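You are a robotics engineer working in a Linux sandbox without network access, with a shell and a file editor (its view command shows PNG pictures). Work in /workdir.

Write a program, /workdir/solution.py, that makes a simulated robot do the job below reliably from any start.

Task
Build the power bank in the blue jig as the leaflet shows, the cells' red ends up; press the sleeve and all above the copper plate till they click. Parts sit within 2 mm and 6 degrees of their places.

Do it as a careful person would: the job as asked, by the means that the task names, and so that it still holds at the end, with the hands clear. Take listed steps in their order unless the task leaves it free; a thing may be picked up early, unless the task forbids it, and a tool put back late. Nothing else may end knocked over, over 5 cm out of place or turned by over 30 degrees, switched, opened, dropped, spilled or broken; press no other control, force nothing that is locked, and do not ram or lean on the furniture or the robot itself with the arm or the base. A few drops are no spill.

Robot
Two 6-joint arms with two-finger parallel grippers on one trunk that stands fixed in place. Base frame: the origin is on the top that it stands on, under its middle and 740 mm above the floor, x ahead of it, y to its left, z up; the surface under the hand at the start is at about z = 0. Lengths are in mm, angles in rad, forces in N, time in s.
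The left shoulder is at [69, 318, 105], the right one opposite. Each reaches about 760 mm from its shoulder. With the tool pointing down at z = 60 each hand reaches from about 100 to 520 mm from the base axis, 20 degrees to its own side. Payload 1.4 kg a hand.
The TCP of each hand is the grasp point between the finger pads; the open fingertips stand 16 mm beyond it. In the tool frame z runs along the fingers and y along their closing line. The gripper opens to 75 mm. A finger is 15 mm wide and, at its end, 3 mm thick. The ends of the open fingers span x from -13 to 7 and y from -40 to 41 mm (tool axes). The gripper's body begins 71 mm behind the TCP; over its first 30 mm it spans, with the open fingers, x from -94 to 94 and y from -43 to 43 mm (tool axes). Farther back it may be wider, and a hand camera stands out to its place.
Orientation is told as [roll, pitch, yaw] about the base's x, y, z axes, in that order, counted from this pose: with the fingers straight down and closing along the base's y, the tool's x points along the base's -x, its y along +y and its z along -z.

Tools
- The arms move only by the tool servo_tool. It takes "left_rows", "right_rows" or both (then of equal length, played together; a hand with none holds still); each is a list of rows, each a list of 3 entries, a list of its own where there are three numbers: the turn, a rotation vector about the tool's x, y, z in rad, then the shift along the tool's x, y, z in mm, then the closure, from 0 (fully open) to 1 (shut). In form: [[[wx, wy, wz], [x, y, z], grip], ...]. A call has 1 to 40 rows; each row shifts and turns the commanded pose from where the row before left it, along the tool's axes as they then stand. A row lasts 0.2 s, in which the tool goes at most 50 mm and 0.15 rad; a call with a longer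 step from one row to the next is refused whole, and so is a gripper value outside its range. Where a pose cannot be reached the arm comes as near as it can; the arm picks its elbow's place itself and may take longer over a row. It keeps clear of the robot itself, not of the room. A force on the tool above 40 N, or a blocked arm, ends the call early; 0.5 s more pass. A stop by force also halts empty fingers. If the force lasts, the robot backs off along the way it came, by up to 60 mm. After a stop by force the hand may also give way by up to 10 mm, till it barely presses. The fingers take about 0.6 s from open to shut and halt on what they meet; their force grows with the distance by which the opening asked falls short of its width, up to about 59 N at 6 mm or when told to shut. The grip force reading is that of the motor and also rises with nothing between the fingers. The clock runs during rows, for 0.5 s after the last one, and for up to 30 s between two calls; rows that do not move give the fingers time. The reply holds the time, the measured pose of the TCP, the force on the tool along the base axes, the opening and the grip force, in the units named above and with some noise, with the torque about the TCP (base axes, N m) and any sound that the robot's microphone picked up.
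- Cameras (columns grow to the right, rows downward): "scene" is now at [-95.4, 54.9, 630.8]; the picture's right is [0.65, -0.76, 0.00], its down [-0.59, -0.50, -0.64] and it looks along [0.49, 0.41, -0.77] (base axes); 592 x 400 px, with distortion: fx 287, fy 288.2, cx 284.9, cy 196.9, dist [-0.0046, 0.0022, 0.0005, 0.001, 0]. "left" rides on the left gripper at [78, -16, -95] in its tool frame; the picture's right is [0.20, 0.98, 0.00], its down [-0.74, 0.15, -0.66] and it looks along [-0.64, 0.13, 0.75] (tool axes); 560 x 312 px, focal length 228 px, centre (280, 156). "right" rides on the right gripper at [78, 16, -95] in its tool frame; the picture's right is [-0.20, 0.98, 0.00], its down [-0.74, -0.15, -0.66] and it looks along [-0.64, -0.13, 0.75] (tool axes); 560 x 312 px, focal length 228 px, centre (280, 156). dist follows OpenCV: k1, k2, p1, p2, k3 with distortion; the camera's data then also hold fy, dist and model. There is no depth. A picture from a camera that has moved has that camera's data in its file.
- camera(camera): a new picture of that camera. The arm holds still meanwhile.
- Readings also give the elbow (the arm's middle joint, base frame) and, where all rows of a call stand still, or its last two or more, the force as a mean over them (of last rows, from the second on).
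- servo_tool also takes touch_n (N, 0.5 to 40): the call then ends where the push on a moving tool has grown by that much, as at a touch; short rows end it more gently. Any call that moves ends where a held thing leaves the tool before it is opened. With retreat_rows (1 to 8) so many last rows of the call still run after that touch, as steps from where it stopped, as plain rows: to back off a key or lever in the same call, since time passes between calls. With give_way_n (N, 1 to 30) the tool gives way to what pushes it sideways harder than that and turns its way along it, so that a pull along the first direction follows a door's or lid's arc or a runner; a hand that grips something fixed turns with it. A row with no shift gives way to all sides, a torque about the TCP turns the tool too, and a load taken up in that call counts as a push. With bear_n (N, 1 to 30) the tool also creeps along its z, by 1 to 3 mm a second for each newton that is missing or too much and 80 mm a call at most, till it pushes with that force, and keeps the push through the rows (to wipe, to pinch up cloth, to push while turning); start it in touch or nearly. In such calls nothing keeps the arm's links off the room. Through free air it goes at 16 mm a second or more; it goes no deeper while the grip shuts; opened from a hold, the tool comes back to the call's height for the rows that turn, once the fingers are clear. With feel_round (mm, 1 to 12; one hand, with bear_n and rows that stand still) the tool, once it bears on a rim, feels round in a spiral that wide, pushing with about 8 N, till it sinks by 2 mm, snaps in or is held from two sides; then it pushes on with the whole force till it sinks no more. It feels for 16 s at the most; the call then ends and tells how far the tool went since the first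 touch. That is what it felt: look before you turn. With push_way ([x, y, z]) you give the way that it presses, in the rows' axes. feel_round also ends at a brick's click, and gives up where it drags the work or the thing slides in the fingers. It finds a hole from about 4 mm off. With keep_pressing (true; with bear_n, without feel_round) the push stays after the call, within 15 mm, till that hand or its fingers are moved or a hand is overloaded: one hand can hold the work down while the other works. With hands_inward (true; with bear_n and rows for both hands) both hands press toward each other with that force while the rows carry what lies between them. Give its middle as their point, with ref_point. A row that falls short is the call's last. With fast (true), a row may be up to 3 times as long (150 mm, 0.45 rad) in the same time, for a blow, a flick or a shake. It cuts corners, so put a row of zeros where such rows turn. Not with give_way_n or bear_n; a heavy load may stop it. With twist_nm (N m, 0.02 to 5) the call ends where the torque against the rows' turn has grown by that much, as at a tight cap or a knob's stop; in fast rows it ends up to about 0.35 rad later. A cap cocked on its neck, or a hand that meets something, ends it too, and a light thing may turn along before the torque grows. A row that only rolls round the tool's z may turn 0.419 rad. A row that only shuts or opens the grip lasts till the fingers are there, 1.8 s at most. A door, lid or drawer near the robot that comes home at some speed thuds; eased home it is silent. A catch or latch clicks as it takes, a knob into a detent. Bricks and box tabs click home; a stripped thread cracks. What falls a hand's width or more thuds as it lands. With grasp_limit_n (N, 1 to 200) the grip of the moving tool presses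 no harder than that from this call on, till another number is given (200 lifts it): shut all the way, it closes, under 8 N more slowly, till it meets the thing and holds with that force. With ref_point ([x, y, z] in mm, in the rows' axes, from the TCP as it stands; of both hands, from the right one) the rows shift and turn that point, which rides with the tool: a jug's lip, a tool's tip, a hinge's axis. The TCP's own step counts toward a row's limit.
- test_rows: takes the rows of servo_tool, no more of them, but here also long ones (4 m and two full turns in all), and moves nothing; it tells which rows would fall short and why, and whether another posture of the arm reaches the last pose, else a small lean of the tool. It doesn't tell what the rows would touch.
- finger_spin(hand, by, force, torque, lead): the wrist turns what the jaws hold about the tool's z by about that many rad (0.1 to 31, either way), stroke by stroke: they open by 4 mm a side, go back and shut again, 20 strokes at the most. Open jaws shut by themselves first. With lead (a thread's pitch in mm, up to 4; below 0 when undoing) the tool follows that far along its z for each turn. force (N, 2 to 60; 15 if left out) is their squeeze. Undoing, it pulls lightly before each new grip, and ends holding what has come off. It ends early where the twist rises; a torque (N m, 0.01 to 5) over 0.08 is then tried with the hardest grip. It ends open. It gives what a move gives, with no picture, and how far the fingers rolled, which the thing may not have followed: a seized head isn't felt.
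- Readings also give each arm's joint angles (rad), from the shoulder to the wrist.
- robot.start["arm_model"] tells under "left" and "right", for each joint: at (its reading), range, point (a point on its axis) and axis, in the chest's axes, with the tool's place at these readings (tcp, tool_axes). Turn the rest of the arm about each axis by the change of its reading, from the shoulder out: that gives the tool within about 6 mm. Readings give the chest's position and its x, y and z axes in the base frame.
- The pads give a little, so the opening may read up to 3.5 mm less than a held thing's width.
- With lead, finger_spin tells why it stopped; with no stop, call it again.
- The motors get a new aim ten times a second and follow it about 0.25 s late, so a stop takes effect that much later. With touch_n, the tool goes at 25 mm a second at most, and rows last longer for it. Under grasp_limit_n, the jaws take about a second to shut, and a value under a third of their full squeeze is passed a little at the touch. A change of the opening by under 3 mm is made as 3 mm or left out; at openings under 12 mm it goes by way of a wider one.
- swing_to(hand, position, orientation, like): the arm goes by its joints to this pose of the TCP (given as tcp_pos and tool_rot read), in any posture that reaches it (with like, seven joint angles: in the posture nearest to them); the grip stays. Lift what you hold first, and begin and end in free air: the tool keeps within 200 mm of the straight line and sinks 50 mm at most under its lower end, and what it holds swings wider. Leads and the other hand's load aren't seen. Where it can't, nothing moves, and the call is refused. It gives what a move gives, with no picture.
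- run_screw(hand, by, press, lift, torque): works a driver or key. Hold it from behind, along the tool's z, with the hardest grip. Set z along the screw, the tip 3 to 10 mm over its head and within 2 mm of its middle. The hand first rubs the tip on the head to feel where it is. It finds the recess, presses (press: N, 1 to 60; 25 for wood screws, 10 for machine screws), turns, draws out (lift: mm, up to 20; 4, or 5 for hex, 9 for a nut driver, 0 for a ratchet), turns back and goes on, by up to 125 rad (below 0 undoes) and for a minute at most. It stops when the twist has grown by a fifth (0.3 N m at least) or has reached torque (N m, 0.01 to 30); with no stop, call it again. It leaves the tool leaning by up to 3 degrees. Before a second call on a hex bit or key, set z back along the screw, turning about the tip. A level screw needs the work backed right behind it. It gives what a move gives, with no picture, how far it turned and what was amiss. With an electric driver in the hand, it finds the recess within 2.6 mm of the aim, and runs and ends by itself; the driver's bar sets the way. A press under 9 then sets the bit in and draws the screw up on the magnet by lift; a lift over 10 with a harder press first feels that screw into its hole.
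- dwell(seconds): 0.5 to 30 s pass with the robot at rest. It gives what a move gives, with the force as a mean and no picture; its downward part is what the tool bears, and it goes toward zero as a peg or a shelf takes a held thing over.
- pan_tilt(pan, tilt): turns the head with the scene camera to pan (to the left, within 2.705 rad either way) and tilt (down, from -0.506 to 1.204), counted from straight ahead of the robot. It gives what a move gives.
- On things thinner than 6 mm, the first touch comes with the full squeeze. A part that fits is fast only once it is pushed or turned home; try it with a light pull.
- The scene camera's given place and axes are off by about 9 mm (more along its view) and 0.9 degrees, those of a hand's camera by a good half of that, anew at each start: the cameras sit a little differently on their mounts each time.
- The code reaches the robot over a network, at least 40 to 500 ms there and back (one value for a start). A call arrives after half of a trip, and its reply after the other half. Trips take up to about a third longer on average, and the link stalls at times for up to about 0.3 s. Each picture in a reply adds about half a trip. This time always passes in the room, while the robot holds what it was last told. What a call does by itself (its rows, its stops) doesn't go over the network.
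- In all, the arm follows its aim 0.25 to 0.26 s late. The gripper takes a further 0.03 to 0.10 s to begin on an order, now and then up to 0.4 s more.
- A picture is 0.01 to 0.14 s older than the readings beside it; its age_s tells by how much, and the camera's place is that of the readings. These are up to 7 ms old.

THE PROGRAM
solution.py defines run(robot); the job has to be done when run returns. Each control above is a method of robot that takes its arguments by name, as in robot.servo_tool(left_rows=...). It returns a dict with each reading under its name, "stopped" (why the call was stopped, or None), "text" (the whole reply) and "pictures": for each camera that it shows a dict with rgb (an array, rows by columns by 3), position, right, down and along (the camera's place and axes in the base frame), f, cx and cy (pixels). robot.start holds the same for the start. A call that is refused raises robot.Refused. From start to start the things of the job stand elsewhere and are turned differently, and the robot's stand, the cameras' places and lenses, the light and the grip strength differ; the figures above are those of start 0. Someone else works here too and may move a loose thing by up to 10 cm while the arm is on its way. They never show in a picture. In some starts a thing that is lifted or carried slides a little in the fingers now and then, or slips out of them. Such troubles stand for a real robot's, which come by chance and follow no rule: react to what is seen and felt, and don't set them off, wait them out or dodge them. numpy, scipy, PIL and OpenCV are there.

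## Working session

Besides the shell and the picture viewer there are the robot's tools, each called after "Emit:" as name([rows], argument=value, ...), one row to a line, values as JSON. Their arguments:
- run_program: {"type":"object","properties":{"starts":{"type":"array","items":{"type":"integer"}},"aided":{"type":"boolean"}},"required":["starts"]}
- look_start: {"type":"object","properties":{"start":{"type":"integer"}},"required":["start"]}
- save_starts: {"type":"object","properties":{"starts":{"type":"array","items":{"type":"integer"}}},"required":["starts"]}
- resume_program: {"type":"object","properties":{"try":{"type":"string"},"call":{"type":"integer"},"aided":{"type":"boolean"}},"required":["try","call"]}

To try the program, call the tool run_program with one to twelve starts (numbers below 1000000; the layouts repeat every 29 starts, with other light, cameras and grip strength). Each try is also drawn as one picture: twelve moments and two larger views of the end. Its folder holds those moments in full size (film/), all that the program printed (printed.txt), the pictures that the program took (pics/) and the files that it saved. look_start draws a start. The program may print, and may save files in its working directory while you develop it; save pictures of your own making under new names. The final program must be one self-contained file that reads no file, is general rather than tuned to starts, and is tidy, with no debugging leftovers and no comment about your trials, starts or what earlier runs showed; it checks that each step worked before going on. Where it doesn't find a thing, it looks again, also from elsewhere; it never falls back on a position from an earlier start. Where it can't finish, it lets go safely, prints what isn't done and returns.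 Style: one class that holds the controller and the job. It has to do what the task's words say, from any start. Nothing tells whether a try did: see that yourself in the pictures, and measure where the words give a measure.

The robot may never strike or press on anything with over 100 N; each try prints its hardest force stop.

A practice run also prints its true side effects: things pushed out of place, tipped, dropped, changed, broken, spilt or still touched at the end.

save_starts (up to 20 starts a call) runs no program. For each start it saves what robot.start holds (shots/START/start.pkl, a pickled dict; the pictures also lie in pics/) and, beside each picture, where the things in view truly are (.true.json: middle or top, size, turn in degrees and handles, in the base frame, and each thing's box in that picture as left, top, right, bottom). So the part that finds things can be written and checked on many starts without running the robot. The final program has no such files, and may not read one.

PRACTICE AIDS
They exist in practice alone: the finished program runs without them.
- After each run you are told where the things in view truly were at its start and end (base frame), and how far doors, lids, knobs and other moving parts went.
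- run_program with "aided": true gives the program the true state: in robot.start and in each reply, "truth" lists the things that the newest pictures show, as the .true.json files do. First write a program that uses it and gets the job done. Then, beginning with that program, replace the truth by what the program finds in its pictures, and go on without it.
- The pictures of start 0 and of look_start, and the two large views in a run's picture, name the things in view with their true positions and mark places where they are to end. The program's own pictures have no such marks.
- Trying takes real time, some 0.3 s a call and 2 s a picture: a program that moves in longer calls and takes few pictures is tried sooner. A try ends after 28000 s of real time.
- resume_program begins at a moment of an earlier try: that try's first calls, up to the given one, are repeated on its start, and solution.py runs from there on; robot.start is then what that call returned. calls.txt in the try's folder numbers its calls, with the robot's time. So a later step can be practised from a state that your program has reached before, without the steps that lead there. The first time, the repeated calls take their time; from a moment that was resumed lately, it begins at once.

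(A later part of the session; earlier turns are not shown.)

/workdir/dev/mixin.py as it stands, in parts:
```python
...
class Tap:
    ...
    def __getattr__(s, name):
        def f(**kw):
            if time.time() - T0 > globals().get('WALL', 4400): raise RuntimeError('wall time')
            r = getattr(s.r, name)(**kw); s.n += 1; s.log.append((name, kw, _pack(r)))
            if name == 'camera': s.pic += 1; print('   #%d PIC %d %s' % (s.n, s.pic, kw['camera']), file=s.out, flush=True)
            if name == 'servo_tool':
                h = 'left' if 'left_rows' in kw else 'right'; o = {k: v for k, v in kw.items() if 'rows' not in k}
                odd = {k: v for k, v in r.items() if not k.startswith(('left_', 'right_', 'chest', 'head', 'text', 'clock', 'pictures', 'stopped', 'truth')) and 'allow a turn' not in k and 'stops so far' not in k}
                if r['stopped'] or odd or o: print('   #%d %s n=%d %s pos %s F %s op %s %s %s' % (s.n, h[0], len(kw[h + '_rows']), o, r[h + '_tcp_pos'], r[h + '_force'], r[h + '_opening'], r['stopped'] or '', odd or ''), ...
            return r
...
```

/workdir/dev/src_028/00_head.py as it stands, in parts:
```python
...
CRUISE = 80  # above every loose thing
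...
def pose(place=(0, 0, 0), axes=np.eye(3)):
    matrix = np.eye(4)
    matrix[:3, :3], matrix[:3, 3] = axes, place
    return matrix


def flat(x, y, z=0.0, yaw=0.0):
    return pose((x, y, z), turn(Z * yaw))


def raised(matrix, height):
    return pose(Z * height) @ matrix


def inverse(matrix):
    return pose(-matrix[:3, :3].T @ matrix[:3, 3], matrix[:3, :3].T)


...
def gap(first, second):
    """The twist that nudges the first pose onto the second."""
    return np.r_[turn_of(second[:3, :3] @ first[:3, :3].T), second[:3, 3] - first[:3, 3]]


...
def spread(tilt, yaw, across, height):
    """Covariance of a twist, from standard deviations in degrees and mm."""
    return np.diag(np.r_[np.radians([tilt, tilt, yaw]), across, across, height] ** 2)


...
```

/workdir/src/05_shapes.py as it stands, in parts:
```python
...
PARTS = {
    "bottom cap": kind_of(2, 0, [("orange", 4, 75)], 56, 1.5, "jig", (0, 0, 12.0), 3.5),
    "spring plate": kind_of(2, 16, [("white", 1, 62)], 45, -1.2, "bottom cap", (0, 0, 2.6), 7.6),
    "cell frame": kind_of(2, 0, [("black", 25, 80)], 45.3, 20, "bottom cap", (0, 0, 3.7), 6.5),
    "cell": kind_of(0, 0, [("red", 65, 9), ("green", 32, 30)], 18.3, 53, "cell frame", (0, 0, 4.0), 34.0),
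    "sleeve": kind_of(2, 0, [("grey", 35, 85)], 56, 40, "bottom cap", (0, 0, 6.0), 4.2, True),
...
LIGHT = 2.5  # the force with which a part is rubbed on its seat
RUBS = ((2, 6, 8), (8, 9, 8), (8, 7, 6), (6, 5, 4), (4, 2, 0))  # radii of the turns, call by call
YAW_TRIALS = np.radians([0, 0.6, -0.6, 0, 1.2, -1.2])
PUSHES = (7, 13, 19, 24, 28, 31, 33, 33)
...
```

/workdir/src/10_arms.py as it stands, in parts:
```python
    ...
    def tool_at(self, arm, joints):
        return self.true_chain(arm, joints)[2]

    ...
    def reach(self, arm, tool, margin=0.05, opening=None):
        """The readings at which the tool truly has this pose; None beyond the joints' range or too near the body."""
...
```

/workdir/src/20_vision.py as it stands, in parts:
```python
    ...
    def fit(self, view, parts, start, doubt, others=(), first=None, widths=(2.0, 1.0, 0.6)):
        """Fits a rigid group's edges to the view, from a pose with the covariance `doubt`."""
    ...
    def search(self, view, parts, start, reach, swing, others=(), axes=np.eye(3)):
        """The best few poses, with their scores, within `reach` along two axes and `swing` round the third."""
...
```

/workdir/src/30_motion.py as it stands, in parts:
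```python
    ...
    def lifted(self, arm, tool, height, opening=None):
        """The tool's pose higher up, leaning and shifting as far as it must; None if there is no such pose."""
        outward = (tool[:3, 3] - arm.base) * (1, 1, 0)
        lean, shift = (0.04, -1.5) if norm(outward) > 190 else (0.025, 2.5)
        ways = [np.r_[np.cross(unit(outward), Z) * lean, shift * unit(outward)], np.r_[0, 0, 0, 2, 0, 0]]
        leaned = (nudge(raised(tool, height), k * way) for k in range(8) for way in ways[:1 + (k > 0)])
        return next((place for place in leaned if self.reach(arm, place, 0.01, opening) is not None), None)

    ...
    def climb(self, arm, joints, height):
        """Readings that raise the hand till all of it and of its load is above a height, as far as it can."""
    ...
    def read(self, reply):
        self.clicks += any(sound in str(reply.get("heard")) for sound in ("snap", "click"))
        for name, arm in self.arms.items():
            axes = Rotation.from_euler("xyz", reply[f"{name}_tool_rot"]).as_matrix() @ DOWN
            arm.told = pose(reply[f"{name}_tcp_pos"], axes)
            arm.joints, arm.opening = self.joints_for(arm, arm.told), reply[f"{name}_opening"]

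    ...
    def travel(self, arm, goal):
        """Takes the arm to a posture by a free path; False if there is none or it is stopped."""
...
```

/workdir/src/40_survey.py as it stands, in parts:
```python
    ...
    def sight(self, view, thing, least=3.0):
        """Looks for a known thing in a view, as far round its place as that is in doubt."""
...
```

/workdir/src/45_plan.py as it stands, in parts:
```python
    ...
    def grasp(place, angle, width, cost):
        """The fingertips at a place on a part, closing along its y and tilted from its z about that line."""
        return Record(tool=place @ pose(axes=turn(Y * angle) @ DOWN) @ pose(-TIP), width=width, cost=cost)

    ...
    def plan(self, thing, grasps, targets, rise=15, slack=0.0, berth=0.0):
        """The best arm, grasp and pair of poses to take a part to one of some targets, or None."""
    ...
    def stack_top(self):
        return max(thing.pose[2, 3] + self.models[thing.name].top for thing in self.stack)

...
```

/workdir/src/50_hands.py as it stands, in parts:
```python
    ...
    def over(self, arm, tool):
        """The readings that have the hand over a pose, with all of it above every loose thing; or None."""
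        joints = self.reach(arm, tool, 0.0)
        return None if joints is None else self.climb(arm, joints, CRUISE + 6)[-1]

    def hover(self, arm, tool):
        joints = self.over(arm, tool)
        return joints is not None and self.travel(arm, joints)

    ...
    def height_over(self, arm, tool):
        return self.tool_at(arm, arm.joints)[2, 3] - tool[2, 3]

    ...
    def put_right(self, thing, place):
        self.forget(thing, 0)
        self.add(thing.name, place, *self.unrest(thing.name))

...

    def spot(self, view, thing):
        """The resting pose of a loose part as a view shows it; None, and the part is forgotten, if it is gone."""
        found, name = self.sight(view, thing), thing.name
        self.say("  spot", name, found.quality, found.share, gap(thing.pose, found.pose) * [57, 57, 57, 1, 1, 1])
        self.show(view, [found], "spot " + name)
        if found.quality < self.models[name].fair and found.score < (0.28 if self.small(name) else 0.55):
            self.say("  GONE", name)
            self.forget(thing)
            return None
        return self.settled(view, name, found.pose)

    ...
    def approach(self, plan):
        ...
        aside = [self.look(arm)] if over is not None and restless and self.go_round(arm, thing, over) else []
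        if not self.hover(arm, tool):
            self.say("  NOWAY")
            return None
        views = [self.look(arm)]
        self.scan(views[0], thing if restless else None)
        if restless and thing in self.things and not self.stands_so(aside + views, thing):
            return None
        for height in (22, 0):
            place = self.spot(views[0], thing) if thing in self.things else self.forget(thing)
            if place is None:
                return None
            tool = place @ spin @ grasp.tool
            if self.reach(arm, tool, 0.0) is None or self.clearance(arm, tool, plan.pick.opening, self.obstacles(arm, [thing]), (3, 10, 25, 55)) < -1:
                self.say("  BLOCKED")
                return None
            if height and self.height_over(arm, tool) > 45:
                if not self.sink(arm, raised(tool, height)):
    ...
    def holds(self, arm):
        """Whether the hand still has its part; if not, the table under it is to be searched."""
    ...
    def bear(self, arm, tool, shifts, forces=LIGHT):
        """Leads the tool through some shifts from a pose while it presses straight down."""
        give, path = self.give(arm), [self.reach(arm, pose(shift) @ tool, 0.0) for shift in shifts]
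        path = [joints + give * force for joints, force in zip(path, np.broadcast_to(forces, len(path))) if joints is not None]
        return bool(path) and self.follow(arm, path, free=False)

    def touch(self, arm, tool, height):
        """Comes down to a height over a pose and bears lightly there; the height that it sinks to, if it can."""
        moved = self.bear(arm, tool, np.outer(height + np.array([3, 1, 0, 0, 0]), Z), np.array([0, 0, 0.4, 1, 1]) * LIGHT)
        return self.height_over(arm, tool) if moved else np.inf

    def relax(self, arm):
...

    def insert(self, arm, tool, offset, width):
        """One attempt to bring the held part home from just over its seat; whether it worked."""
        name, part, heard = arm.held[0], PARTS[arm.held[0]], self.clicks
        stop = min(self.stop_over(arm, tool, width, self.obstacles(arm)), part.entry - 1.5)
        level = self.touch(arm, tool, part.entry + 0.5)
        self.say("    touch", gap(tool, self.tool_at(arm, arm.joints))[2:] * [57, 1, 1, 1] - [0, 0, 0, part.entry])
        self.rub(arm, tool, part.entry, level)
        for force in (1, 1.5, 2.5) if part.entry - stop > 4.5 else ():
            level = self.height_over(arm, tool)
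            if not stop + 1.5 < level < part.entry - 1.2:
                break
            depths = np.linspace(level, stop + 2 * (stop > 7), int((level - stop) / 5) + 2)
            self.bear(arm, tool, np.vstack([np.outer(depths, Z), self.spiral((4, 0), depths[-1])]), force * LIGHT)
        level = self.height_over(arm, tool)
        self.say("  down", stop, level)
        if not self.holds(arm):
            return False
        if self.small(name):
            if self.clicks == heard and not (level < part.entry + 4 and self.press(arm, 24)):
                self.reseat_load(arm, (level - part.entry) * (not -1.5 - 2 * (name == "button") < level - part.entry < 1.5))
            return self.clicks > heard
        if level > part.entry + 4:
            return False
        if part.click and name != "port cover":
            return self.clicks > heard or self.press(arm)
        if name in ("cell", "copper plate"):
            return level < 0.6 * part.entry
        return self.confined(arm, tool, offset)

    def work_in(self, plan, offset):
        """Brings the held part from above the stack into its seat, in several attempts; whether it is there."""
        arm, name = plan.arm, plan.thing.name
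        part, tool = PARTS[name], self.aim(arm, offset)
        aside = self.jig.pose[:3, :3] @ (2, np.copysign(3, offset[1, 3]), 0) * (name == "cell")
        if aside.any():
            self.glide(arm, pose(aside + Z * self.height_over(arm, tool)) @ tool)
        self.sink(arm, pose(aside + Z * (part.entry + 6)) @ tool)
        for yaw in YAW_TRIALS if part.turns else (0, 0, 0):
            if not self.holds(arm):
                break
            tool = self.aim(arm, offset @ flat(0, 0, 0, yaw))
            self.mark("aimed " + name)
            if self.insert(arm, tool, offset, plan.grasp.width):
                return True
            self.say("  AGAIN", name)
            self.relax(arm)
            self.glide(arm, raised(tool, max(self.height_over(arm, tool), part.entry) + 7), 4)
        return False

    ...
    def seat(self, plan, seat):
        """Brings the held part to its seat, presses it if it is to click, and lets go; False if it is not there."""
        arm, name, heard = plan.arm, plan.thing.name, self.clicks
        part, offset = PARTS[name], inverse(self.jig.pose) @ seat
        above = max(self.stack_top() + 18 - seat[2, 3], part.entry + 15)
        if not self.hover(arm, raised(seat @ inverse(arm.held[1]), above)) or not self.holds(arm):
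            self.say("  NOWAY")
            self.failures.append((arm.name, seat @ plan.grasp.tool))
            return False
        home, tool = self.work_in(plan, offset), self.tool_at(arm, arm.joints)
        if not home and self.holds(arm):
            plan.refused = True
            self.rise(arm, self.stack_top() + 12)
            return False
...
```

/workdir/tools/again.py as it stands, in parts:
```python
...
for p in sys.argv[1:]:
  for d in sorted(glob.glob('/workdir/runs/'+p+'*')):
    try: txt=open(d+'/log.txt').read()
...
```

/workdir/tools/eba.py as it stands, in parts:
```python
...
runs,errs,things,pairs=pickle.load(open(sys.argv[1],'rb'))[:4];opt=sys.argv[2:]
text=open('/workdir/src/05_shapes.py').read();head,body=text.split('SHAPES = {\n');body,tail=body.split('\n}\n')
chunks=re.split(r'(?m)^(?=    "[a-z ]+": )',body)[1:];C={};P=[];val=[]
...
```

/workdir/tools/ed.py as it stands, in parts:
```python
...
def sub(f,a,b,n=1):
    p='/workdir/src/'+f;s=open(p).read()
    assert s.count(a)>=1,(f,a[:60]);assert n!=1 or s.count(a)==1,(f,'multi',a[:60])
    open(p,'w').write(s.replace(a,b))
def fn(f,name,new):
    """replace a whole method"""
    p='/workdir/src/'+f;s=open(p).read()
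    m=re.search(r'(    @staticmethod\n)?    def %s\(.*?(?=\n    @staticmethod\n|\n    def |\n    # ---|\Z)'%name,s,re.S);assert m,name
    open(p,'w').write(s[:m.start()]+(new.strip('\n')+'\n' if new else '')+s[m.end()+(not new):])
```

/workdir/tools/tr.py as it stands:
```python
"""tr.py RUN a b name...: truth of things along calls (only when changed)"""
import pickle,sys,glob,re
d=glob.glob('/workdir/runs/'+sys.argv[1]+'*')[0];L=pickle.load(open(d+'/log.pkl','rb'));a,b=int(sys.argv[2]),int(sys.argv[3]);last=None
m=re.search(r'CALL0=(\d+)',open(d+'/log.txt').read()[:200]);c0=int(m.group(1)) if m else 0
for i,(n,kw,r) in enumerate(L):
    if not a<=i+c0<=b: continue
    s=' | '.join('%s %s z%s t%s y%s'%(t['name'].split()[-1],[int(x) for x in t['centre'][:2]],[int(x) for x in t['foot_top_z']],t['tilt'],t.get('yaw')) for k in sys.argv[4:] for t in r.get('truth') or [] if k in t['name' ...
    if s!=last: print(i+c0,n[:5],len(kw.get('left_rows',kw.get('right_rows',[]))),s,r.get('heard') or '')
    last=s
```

```bash
cd /workdir && for r in 122 142; do grep -v "sight\|guess" runs/030_start$r/log.txt | sed -n '/built top cap/,$p' | grep -v "PIC\|rub [864]" | cut -c1-150 | head -34; done; python tools/tr.py 030_start122 596 625 "port cover" "top cap" | head -20
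```

```text
== MARK 589 built top cap cpu 142 wall 1759 rss 359
PLAN port cover left 8.4 [341.56 -83.12  15.81] [ 0.    0.14 -0.99] 30
  spot port cover 0.9 1.0 [ 0.05  0.07  0.13 -1.03 -0.   -0.31]
  spot port cover 0.8 1.0 [-0.07 -0.06  0.12  0.15 -0.24  0.53]
  land [ 0.19  1.31 -1.39]
  land [ 0.59 -0.57  0.35]
   #598 l n=1 {'grasp_limit_n': 55} pos [338.3, -86.5, 37.6] F [3.3, -2.7, 1.0] op 11.1  
  load port cover 0.77 30 [ 0.14 -1.36  0.8  -0.88 -0.17  0.19] wide 0.79 26 [ 0.12 -3.62  1.03 -3.09  0.07  3.41]
  stack 0.55 1042 [-0.23  0.35  0.21 -0.13  0.53  0.73] 0.54 774 [ 0.01 -0.11  0.07  0.11]
  load port cover 0.79 30 [ 0.07 -0.57  0.59 -0.55 -0.26 -0.13] wide 0.79 30 [ 0.05 -0.94  0.64 -1.07 -0.2   0.62]
  stack 0.56 1064 [-0.2   0.37  0.21 -0.18  0.2   0.62] 0.53 741 [ 0.06 -0.08  0.08  0.06]
== MARK 603 aimed port cover cpu 144 wall 1781 rss 360
    touch [ 0.17  0.06  0.11 -1.47]
    rub 0 [ 0.04 -4.36  4.24 -1.76]
  down 3.0 3.74
  load port cover 0.8 30 [ 0.08 -0.54  0.49 -0.5  -0.23 -0.25] wide 0.83 30 [ 0.09 -0.55  0.49 -0.39 -0.25 -0.43]
  stack 0.56 1021 [-0.13  0.42  0.14  0.06  0.42  0.89] 0.53 669 [0.11 0.14 0.02 0.04]
  tug [-7.54  7.42  3.93]
  AGAIN port cover
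  load port cover 0.79 30 [ 0.04 -0.55  0.61 -0.51 -0.24 -0.16] wide 0.79 30 [ 0.02 -0.77  0.61 -0.78 -0.21  0.21]
  stack 0.52 1045 [-0.1   0.53  0.25 -0.2  -0.42  0.81] 0.53 737 [-0.05  0.06 -0.04  0.09]
== MARK 615 aimed port cover cpu 145 wall 1856 rss 360
    touch [ 0.09 -0.65  0.46 -1.6 ]
    rub 0 [-0.03 -4.18  5.   -1.9 ]
  down 3.0 3.6
  load port cover 0.84 30 [ 0.09 -0.62  0.51 -0.5  -0.24 -0.25] wide 0.83 30 [ 0.11 -0.61  0.51 -0.38 -0.26 -0.45]
  stack 0.56 1024 [-0.14  0.46  0.18  0.19  0.05  0.82] 0.53 670 [0.09 0.18 0.03 0.  ]
  tug [-7.15  7.3   3.87]
  AGAIN port cover
  load port cover 0.81 30 [ 0.08 -0.61  0.66 -0.51 -0.26 -0.17] wide 0.81 30 [ 0.06 -0.8   0.63 -0.77 -0.21  0.2 ]
  stack 0.52 1057 [-0.12  0.53  0.26 -0.22 -0.76  0.6 ] 0.53 745 [-0.05  0.07 -0.04  0.05]
== MARK 627 aimed port cover cpu 146 wall 1928 rss 360
    touch [-0.16 -0.4   0.32 -1.54]
    rub 0 [ 0.46  2.52 -2.35 -1.73]
== MARK 674 built top cap cpu 181 wall 1951 rss 332
PLAN port cover right 6.24 [ 387.21 -381.9    14.22] [ 0.  0. -1.] 30
  spot port cover 0.9 1.0 [-0.01  0.04  0.12 -0.49 -0.31 -0.01]
  spot port cover 0.83 1.0 [ 0.03  0.06  0.08 -0.53  0.57 -0.05]
  land [0.69 0.59 0.45]
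   #682 r n=1 {'grasp_limit_n': 55} pos [384.9, -382.0, 31.8] F [0.7, -0.7, -0.1] op 11.3  
  load port cover 0.87 21 [ 0.07 -0.42 -0.05  0.09  0.08 -0.25] wide 0.87 21 [ 0.11  0.01 -0.04  0.66  0.25 -1.11]
  stack 0.52 906 [ 0.02  0.22  0.51 -0.24  0.74  0.4 ] 0.54 765 [ 0.55  0.07 -0.04  0.07]
  load port cover 0.85 21 [ 0.06 -1.14 -0.21  0.03 -0.32 -0.22] wide 0.85 21 [ 0.07 -1.27 -0.22  0.12 -0.3  -0.36]
  stack 0.49 898 [-0.15  0.47  0.37 -1.3  -0.39 -0.57] 0.51 736 [ 0.54  0.1  -0.06 -0.06]
== MARK 687 aimed port cover cpu 183 wall 1974 rss 333
    touch [-0.06  1.58 -2.61  0.19]
    rub 0 [-0.04  3.35 -5.29  0.22]
  down 4.0 5.72
  load port cover 0.75 25 [-0.   -1.23 -0.25 -0.01 -0.27 -0.4 ] wide 0.77 24 [ 0.01 -1.02 -0.2   0.49 -0.13 -1.19]
  stack 0.52 885 [-0.    0.25  0.5  -1.7   2.32  0.34] 0.51 762 [ 0.16 -0.09  0.01  0.06]
  tug [ 2.92 -6.37  4.75]
  AGAIN port cover
  load port cover 0.74 24 [-0.    0.2   0.23  0.16 -0.13 -0.38] wide 0.74 27 [ 0.03  1.37  0.42  1.58  0.23 -2.5 ]
  stack 0.51 914 [-0.05  0.32  0.34 -1.91  1.17  0.63] 0.49 755 [ 0.23 -0.11  0.03  0.14]
== MARK 699 aimed port cover cpu 184 wall 2034 rss 333
    touch [-0.24  1.19 -1.61 -0.84]
    rub 0 [ 0.04  2.54 -4.19 -1.1 ]
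  down 3.0 4.4
  load port cover 0.71 23 [-0.02 -0.69 -0.29  0.05 -0.3  -0.23] wide 0.74 27 [-0.    2.77  0.46  2.71  0.78 -4.13]
  stack 0.54 887 [-0.03  0.22  0.46 -1.63  2.21  0.13] 0.52 749 [ 0.11 -0.1   0.02  0.03]
  tug [ 0.71 -4.03  4.73]
  AGAIN port cover
  load port cover 0.79 24 [ 0.   -0.58 -0.13  0.09 -0.27 -0.3 ] wide 0.77 24 [ 0.    0.07 -0.05  0.81 -0.04 -1.4 ]
  stack 0.53 903 [-0.06  0.28  0.38 -1.47  1.17  0.47] 0.52 752 [ 0.27 -0.09  0.01  0.12]
== MARK 711 aimed port cover cpu 185 wall 2088 rss 333
    touch [-0.47  2.25 -2.91 -0.85]
    rub 0 [-0.19  2.22 -1.93 -0.73]
  down 4.0 4.77
596 servo 3 cap [260,210] z[81,106] t0 y-90 
607 servo 16 cap [261,210] z[81,106] t0 y-90 
609 servo 16 cap [260,209] z[81,106] t0 y-90 
610 servo 4 cap [260,210] z[81,106] t0 y-90 
612 servo 2 cap [261,210] z[81,106] t0 y-90 
613 servo 2 cap [260,210] z[81,106] t0 y-90 
618 servo 16 cap [261,210] z[81,106] t0 y-90 
620 servo 16 cap [261,209] z[81,107] t0 y-90 
621 servo 16 cap [261,209] z[81,106] t0 y-90 
622 servo 4 cap [260,210] z[81,106] t0 y-90 
```

```bash
cd /workdir && cat > tools/rubs.py <<'E'
"""rubs.py part RUN...: one line per attempt"""
import sys,glob,re,numpy as np
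part=sys.argv[1]
for a in sys.argv[2:]:
  for d in sorted(glob.glob('/workdir/runs/'+a+'*')):
    on=False;s=''
    for l in open(d+'/log.txt'):
        if 'MARK' in l or 'AGAIN' in l:
            if on: print(d[-7:].replace('start',''),s,'X' if 'AGAIN' in l else 'ok')
            on='aimed '+part+' cpu' in l;s=''
        w=l.split()
        if on and w and w[0] in('touch','rub','tug'):
            x=[float(k) for k in re.search(r'\[(.*)\]',l).group(1).split()][-3:]
            s+=' %s(%.0f %.0f %.1f)'%(w[0][:3] if w[0]=='tug' else '',*x)
E
python tools/rubs.py "spring plate" 029_start9 029_start11 029_start101 030 | cut -c1-150; python tools/rubs.py "port cover" 030 | cut -c1-150
```

```text
91  (-1 -1 -0.9) (2 1 -0.6) (1 -0 -0.8) (1 0 -0.7) (1 -0 -0.8) (-0 0 -0.9) tug(-0 -1 7.5) ok
94  (-0 0 0.2) (4 -2 -2.1) tug(-1 -0 5.7) ok
95  (-1 -0 -0.2) (1 0 0.1) (1 -3 -1.6) (0 -3 -1.9) (-0 -2 -2.2) tug(-1 -0 5.2) ok
96  (-1 -0 0.3) (1 1 -0.9) (1 1 -1.0) (1 1 -1.1) (0 1 -1.3) (-0 1 -1.3) tug(-1 -0 6.3) ok
tart119  (-1 -1 0.1) (4 -2 -2.2) tug(-1 -0 5.7) ok
tart101  (-1 -1 -0.4) (4 -4 -0.1) (3 0 -1.9) (3 1 -1.8) (2 -0 -1.7) (0 -0 -2.0) tug(1 2 5.5) ok
tart120  (-1 0 0.2) (4 1 0.1) (3 -1 -0.3) (3 -0 -0.3) (1 -0 -0.2) (-2 1 -0.2) tug(-8 -4 7.9) X
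tart120  (0 1 -0.2) (4 1 0.4) (4 -1 0.1) (4 -0 0.3) (1 3 -0.1) (-0 3 0.4) tug(-7 -3 8.8) X
tart120  (-1 1 0.8) (5 1 0.3) (3 -0 0.7) (1 -1 -0.4) (1 -1 0.0) (-2 1 0.4) tug(-9 -4 8.2) X
tart120  (-0 0 -0.2) (3 -1 0.0) (1 -4 -0.3) (0 2 -0.1) (0 -0 0.0) (-2 -1 0.3) tug(-9 -5 7.8) X
tart120  (-1 1 0.7) (4 -1 0.4) (4 -2 0.4) (2 -1 0.3) (-0 -1 0.4) (-2 -0 0.7) tug(-9 -4 8.0) X
tart120  (-1 2 1.0) (5 -0 0.5) (4 1 0.6) (3 -0 0.4) (3 1 0.4) (-0 1 0.2) tug(-5 -4 8.8) X
tart120  (-1 -0 0.1) (2 0 -1.4) (3 -1 -0.3) (2 1 -1.3) (2 0 -1.6) (-0 0 -1.6) tug(-1 -1 7.3) ok
tart122  (-0 -1 -0.2) (3 0 0.4) (2 -1 0.2) (4 1 0.2) (1 1 0.0) (-1 -0 -0.1) tug(6 0 7.4) X
tart122  (-1 -2 -0.8) (4 2 -0.3) (4 1 -0.6) (3 1 -0.7) (0 -0 -0.7) (-0 -0 -1.0) tug(5 1 7.9) X
tart122  (-1 -1 -0.6) (4 1 -0.5) (4 1 -0.2) (2 1 -0.3) (1 0 -0.4) (0 -0 -0.9) tug(2 0 7.3) ok
tart123  (-2 -1 -0.6) (3 -4 -1.9) (2 -3 -2.0) (2 -3 -2.2) (2 -3 -2.1) (1 -1 -2.3) tug(-1 3 5.7) X
tart123  (0 -0 -0.4) (2 -3 -1.8) (2 -3 -1.7) (1 -2 -2.1) (1 -2 -2.0) (0 -1 -2.3) tug(-0 3 5.3) X
tart123  (-0 -1 -2.4) (2 -3 -2.0) (2 -3 -1.9) (2 -3 -2.5) (2 -3 -2.5) tug(-1 -0 5.8) ok
tart124  (1 -1 0.4) (0 -2 0.3) (0 1 0.2) (-0 1 0.1) (-0 1 0.1) (-1 1 0.1) tug(-1 2 7.3) ok
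tart125  (0 -0 -2.6) tug(-1 0 5.4) ok
tart128  (0 -1 0.7) (2 -1 -0.9) (2 -1 -0.8) (2 -2 -1.1) (1 -1 -0.7) (1 -0 -1.0) tug(-1 -1 6.3) ok
tart130  (-1 -0 -2.0) (1 -0 -2.5) (1 -1 -1.9) (1 -1 -2.3) (0 -1 -2.7) tug(1 -0 5.4) ok
tart135  (0 -2 -0.5) (9 -2 -0.1) (11 0 0.1) (7 -0 0.1) (6 -1 -0.3) (3 -2 -0.6) tug(8 2 8.3) X
tart135  (1 -2 -0.3) (10 -1 -0.3) (10 -0 0.1) (8 -0 -0.2) (6 0 -0.7) (3 -0 -0.2) tug(11 4 7.9) X
tart135  (0 -1 -0.6) (4 0 -0.4) (4 0 -0.4) (4 -0 -0.7) (3 0 -0.7) (0 -1 -1.1) tug(6 3 7.9) X
tart135  (-1 -1 -0.6) (10 -1 -0.1) (10 -0 -0.3) (6 0 0.3) (6 1 0.1) (4 -1 -0.8) tug(8 2 8.0) X
tart135  (-0 0 -0.9) (10 -2 -0.7) (10 1 -0.4) (9 0 -1.2) (5 0 -0.6) (2 -1 -1.1) tug(8 6 8.7) X
tart135  (-1 -2 -0.8) (10 -0 -0.4) (11 -1 -0.4) (7 -1 -0.5) (3 1 -0.6) (2 0 -0.8) tug(2 1 7.8) ok
tart142  (0 -1 -0.3) (3 -2 -0.3) (3 -2 -0.1) (2 -2 -0.3) (2 -2 -0.4) (0 -1 -0.3) tug(-1 -0 7.2) ok
tart148  (0 0 0.1) (4 -3 -2.5) tug(-1 0 5.3) ok
tart120  (-2 2 -1.4) (3 1 -1.9) (4 -0 -1.0) (2 0 -1.2) (-1 2 -1.9) (-2 1 -2.0) tug(-5 6 4.6) X
tart120  (-3 0 -1.6) (4 -3 -1.4) (3 1 -2.5) (2 -1 -1.6) (3 -1 -1.8) (-3 1 -2.3) tug(-6 3 4.5) X
tart120  (-3 1 -2.2) (3 1 -2.3) (2 -3 -1.6) (0 -0 -1.8) (-3 1 -2.5) (-3 2 -2.3) tug(-4 1 4.0) X
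tart120  (-2 1 -1.9) (2 1 -2.5) (1 2 -2.7) tug(-3 1 3.9) ok
tart122  (0 0 -1.5) (5 -1 -1.6) (-1 5 -2.1) (-4 5 -1.7) (-4 5 -1.7) (-4 4 -1.8) tug(-8 7 3.9) X
tart122  (-1 0 -1.6) (6 -1 -1.7) (-2 5 -2.0) (-4 6 -1.9) (-4 5 -1.8) (-4 5 -1.9) tug(-7 7 3.9) X
tart122  (-0 0 -1.5) (6 -3 -1.5) (8 -3 -1.7) (5 -2 -1.5) (4 -2 -1.3) (3 -2 -1.7) tug(-0 -4 3.8) X
tart122  (-0 0 -1.9) (7 -0 -1.8) (-2 5 -1.8) (-4 5 -2.0) (-4 5 -2.1) (-5 5 -2.2) tug(-8 8 3.9) X
tart122  (-1 -0 -1.7) (6 -2 -1.4) (-3 5 -1.6) (-4 6 -1.6) (-3 6 -1.9) (-4 5 -1.8) tug(-7 7 3.8) X
tart122  (-0 0 -1.7) (7 0 -1.3) (5 -1 -1.4) (6 -2 -1.5) (4 -0 -1.6) (-1 1 -1.6) tug(-5 6 4.1) X
tart122  (0 1 -1.0) (2 1 -2.6) tug(0 1 2.7) ok
tart123  (1 -1 -1.9) (2 -1 -3.4) tug(-0 1 2.7) ok
tart124  (1 -0 -2.8) tug(-1 1 3.3) ok
tart125  (1 -0 -3.0) tug(-0 1 2.9) ok
tart135  (-0 0 -0.7) (3 -1 -0.6) (1 -3 -2.0) (1 -2 -2.1) (0 -2 -2.1) (-1 -1 -2.0) tug(1 -0 4.2) ok
tart142  (2 -3 0.2) (4 -6 0.4) (5 -6 0.4) (5 -5 0.0) (4 -5 0.3) (3 -5 0.2) tug(3 -6 4.8) X
tart142  (1 -2 -0.8) (4 -5 -1.3) (5 -5 -0.8) (4 -5 -1.2) (3 -4 -1.3) (3 -4 -1.1) tug(1 -4 4.7) X
tart142  (2 -3 -0.8) (4 -5 -0.7) (5 -5 -0.8) (4 -3 -0.8) (2 -1 -0.9) (2 -2 -0.7) tug(-2 4 5.1) X
tart142  (1 -2 -0.8) (4 -4 -0.3) (5 -5 -0.7) (4 -4 -0.7) (3 -3 -0.8) (3 -3 -0.8) tug(3 -4 4.9) X
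tart142  (2 -1 -0.7) (5 -5 -0.6) (6 -6 -0.9) (4 -5 -0.7) (4 -4 -0.8) (3 -4 -0.8) tug(2 -4 4.8) X
tart142  (2 -1 -0.8) (4 -3 -0.6) (3 3 -0.6) (4 -2 -0.9) (2 -1 -0.7) (1 0 -0.8) tug(-5 6 5.2) X
tart142  (0 -0 -1.5) (2 -1 -1.5) (2 -0 -1.8) (1 -0 -1.7) (1 -0 -1.9) (1 -1 -1.9) tug(-0 0 3.7) ok
```

```bash
cd /workdir && cat > /tmp/e1.py <<'E'
exec(open('/workdir/tools/ed.py').read())
sub('30_motion.py',"for k in range(8) for way in ways[:1 + (k > 0)])","for k in range(max(8, int(height / 1.5))) for way in ways[:1 + (k > 0)])")
fn('50_hands.py','over','''    def over(self, arm, tool, height=0.0):
        """The readings that have the hand over a pose, with all of it above a height and every loose thing; or None."""
        joints = self.reach(arm, tool, 0.0)
        return None if joints is None else self.climb(arm, joints, max(height, CRUISE + 6))[-1]
''')
fn('50_hands.py','hover','''    def hover(self, arm, tool, height=0.0):
        joints = self.over(arm, tool, height)
        return joints is not None and self.travel(arm, joints)
''')
sub('50_hands.py','''        above = max(self.stack_top() + 18 - seat[2, 3], part.entry + 15)
        if not self.hover(arm, raised(seat @ inverse(arm.held[1]), above)) or not self.holds(arm):''',
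'''        if not self.hover(arm, raised(seat @ inverse(arm.held[1]), part.entry + 6), self.stack_top() + 18) or not self.holds(arm):''')
sub('50_hands.py','''    def spot(self, view, thing):''','''    def faces_so(self, view, thing):
        """Whether a view bears out which way round a part stands that fits one way only; else its record is put right."""
        place, parts, about = self.sight(view, thing).pose, [(thing.name, np.eye(4))], flat(0, 0, 0, np.pi)
        own, other = (self.fit(view, parts, way, spread(0.5, 1, 1, 1)).score for way in (place, place @ about))
        self.say("  faces", own, other)
        if other > own + 0.04:
            self.put_right(thing, thing.pose @ about)
        return thing in self.things

    def spot(self, view, thing):''')
sub('50_hands.py','''        for height in (22, 0):
            place = self.spot''','''        if PARTS[thing.name].turns == 1 and thing in self.things and not self.faces_so(views[0], thing):
            return None
        for height in (22, 0):
            place = self.spot''')
sub('50_hands.py','''        moved = self.bear(arm, tool, np.outer(height + np.array([3, 1, 0, 0, 0]), Z), np.array([0, 0, 0.4, 1, 1]) * LIGHT)
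        return self.height_over(arm, tool) if moved else np.inf
''','''        moved = self.bear(arm, tool, np.outer(height + np.array([3, 3, 1, 0, 0, 0]), Z), np.array([0, 0, 0, 0.4, 1, 1]) * LIGHT)
        return self.height_over(arm, tool) if moved else np.inf

    def dab(self, arm, tool, rim):
        """Touches the rim of a seat, then one spot after another round its middle till the load sinks in; its height."""
        levels, drift = [self.touch(arm, pose((2, 2, 0)) @ tool, rim + 0.5)], np.zeros(3)
        for shift in self.chance.normal(0, 0.6, (DABS, 3)) * (1, 1, 0):
            usual = np.median(levels)
            if levels[-1] > rim + 4 or levels[-1] < usual - 1.2 or not self.holds(arm):
                break
            levels.append(self.touch(arm, pose(shift - drift) @ tool, usual + 0.3))
            drift += 0.4 * gap(pose(shift) @ tool, self.tool_at(arm, arm.joints))[3:] * (1, 1, 0)
            self.say("    dab", shift[:2], gap(tool, self.tool_at(arm, arm.joints))[3:] - [0, 0, rim])
        return levels[-1]
''')
sub('50_hands.py','def insert(self, arm, tool, offset, width):','def insert(self, arm, tool, offset, width, dabbing):')
sub('50_hands.py',"level = self.touch(arm, tool, part.entry + 0.5)\n        self.say(\"    touch\"","level = self.dab(arm, tool, part.entry) if dabbing else self.touch(arm, tool, part.entry + 0.5)\n        self.say(\"    touch\"")
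sub('50_hands.py','for yaw in YAW_TRIALS if part.turns else (0, 0, 0):','for number, yaw in enumerate(YAW_TRIALS if part.turns else (0, 0, 0)):')
sub('50_hands.py','if self.insert(arm, tool, offset, plan.grasp.width):','if self.insert(arm, tool, offset, plan.grasp.width, (number + (name in ("spring plate", "port cover"))) % 2):')
sub('05_shapes.py','YAW_TRIALS =','DABS = 16\nYAW_TRIALS =')
E
python /tmp/e1.py; sed -i "s/get('WALL', 4400)/get('WALL', 3400)/" dev/mixin.py; grep -n "MARK" runs/030_start135/log.txt | head -4; python tools/build.py resume=030_start135:79 upto=2
```

```text
403:== MARK 57 surveyed cpu 46 wall 285 rss 305
428:== MARK 70 aimed bottom cap cpu 49 wall 311 rss 307
439:== MARK 79 built bottom cap cpu 50 wall 329 rss 307
464:== MARK 95 aimed spring plate cpu 51 wall 355 rss 307
2485 lines
```

Emit:
resume_program(try="030_start135", call=79, aided=true)

```text
start 135: the program ran to its end; ended at 319 s after 46 calls; force stops 0; side effects: none; picture: runs/031_start135/film.png
truly, at the start (base frame, mm): bottom cap middle [357.0, 129.0, 5.0], turned 113.0 degrees; spring plate middle [269.0, -41.0, 18.0], turned -90.0 degrees; cell frame middle [452.0, 223.0, 38.0], turned -81.0 degrees; round cell middle [76.0, 91.0, 33.0], turned 98.0 degrees; round cell middle [194.0, 32.0, 33.0], turned -21.0 degrees; round cell middle [210.0, 464.0, 33.0], turned 8.0 degrees; round cell middle [205.0, 124.0, 33.0], turned 86.0 degrees; round cell middle [468.0, 302.0, 33.0], turned 148.0 degrees; round cell middle [122.0, 12.0, 33.0], turned 49.0 degrees; round cell middle [67.0, 454.0, 9.0], turned -4.0 degrees; round cell middle [380.0, 282.0, 33.0], turned 27.0 degrees; copper contact plate middle [347.0, -41.0, 21.0], turned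 -90.0 degrees; outer sleeve middle [438.0, 430.0, 33.0], turned 115.0 degrees; charging board middle [425.0, -40.0, 21.0], turned -90.0 degrees; charge indicator middle [347.0, 36.0, 6.0], turned 114.0 degrees; torch module middle [396.0, -178.0, 6.0], turned 1.0 degrees
truly, at the end (base frame, mm): bottom cap middle [260.0, 110.0, 17.0], turned 90.0 degrees; spring plate middle [260.0, 110.0, 17.0], turned -90.0 degrees; round cell middle [205.0, 124.0, 33.0], turned 86.0 degrees; round cell middle [122.0, 12.0, 33.0], turned 49.0 degrees; charging board middle [425.0, -40.0, 21.0], turned -90.0 degrees; top cap middle [471.0, 109.0, 13.0], turned -86.0 degrees
Not done: cell frame, cell, cell, cell, cell, cell, cell, cell, cell, sleeve, copper plate, board, button, torch, indicator, top cap, port cover
```

```bash
cd /workdir && grep -v "sight\|guess\|PIC" runs/031_start135/log.txt | cut -c1-150 | tail -42;  python tools/tr.py 031_start135 94 125 spring | head -30
```

```text
  spot spring plate 0.88 1.0 [-0.08 -0.02  0.07 -0.16  0.28  1.03]
  spot spring plate 0.52 1.0 [ 0.03  0.03  0.12 -0.41  1.63  1.64]
  land [ 0.85  1.11 -2.05]
  land [ 0.85  1.11 -1.95]
  land [ 0.85  1.11 -1.95]
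  land [ 0.55  1.12 -1.85]
   #90 l n=1 {'grasp_limit_n': 55} pos [264.2, -48.3, 34.1] F [0.5, -0.8, 0.2] op 44.1  
  load spring plate 0.64 304 [ 0.06 -0.26  0.32 -1.43 -0.43 -2.07] wide 0.65 302 [ 0.05 -0.15  0.37 -1.11 -0.56 -2.82]
  stack 0.55 359 [ 0.08 -0.01  0.44  0.53  1.15  0.36] 0.67 182 [-0.22 -0.03  0.38  0.12]
  load spring plate 0.66 304 [ 0.01 -0.37  0.28 -1.37 -0.41 -2.16] wide 0.66 301 [ 0.06 -0.25  0.36 -1.04 -0.53 -2.89]
  stack 0.49 561 [-0.23 -0.01 -0.01  0.06  0.82  1.16] 0.49 268 [0.09 0.35 0.09 0.37]
== MARK 95 aimed spring plate cpu 2 wall 25 rss 139
    dab [0.08 0.71] [ 0.66 -0.72 -1.05]
    dab [0.41 0.05] [ 0.94 -1.9  -1.18]
    dab [ 0.03 -0.93] [-0.32 -0.51 -1.45]
    dab [-0.17  1.1 ] [ 1.16  0.56 -0.85]
    dab [0.95 0.85] [ 2.32  0.27 -1.08]
    dab [ 0.95 -0.13] [ 0.36 -0.61 -1.17]
    dab [0.89 0.77] [ 0.36  1.68 -1.26]
    dab [0.15 1.21] [-0.24 -0.4  -1.48]
    dab [0.24 0.37] [-0.03  0.98 -0.95]
    dab [-0.32  1.  ] [ 0.27  1.77 -1.45]
    dab [-0.08  0.52] [-0.74  0.5  -1.67]
    dab [-0.1  -0.33] [-0.95 -2.46 -1.09]
    dab [-0.22 -0.85] [-0.04 -0.71 -1.47]
    dab [-0.9   0.78] [-0.9   1.77 -1.34]
    dab [0.64 0.74] [ 1.63  1.97 -1.18]
    dab [ 0.57 -0.21] [ 0.25 -1.19 -0.98]
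    touch [-0.14  0.25 -1.19 -0.98]
    rub 8 [-0.26  9.59 -2.8  -0.63]
    rub 8 [-0.37  8.91 -2.59 -0.93]
    rub 6 [-0.4   1.86 -1.18 -1.25]
    rub 4 [-0.37  1.47 -0.78 -1.14]
    rub 0 [ 0.09  0.15 -0.8  -1.17]
  down 5.0 6.43
  load spring plate 0.65 303 [-0.01  0.08  0.29 -1.42 -0.4  -2.14] wide 0.66 302 [ 0.13  0.34  0.35 -1.06 -0.52 -2.9 ]
  stack 0.45 639 [-0.15 -0.13  0.35  1.7   0.62  0.95] 0.46 348 [-0.31  0.1   0.01  0.26]
  tug [1.72 1.63 7.31]
  stack 0.59 920 [-0.13 -0.04 -0.01 -0.25  0.07  0.92] 0.67 631 [-0.08 -0.    0.15  0.2 ]
  check 0.46 0.21 306 [-0.27 -0.22  0.1  -0.16  0.34  1.23] 0.46
== MARK 124 built spring plate cpu 3 wall 120 rss 158
== MARK 125 end cpu 3 wall 123 rss 158
94 servo 6 plate [260,110] z[30,35] t0 y-89 
96 servo 6 plate [263,111] z[22,28] t0 y-90 
97 servo 6 plate [263,111] z[22,27] t0 y-90 
98 servo 6 plate [263,110] z[22,27] t0 y-90 
99 servo 6 plate [262,111] z[22,27] t0 y-90 
100 servo 6 plate [263,112] z[22,27] t0 y-90 
101 servo 6 plate [263,111] z[22,27] t0 y-90 
102 servo 6 plate [262,111] z[22,27] t0 y-90 
103 servo 6 plate [261,113] z[22,27] t0 y-90 
104 servo 6 plate [261,111] z[21,27] t1 y-90 
105 servo 6 plate [261,112] z[22,27] t0 y-90 
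106 servo 6 plate [261,113] z[22,27] t1 y-90 
107 servo 6 plate [260,111] z[22,27] t0 y-90 
108 servo 6 plate [261,109] z[22,27] t0 y-90 
109 servo 6 plate [261,110] z[22,27] t0 y-90 
110 servo 6 plate [260,113] z[22,27] t1 y-90 
111 servo 6 plate [263,113] z[22,27] t0 y-90 
112 servo 6 plate [262,110] z[22,27] t0 y-90 
113 servo 16 plate [270,108] z[22,27] t0 y-90 
114 servo 16 plate [269,108] z[22,27] t0 y-90 
115 servo 16 plate [261,109] z[21,28] t2 y-90 
116 servo 16 plate [261,110] z[21,28] t1 y-90 
117 servo 16 plate [261,110] z[22,27] t1 y-90 
118 servo 4 plate [262,112] z[22,28] t1 y-90 
120 servo 2 plate [260,110] z[22,28] t1 y-90 
122 servo 1 plate [260,110] z[15,20] t0 y-90 
```

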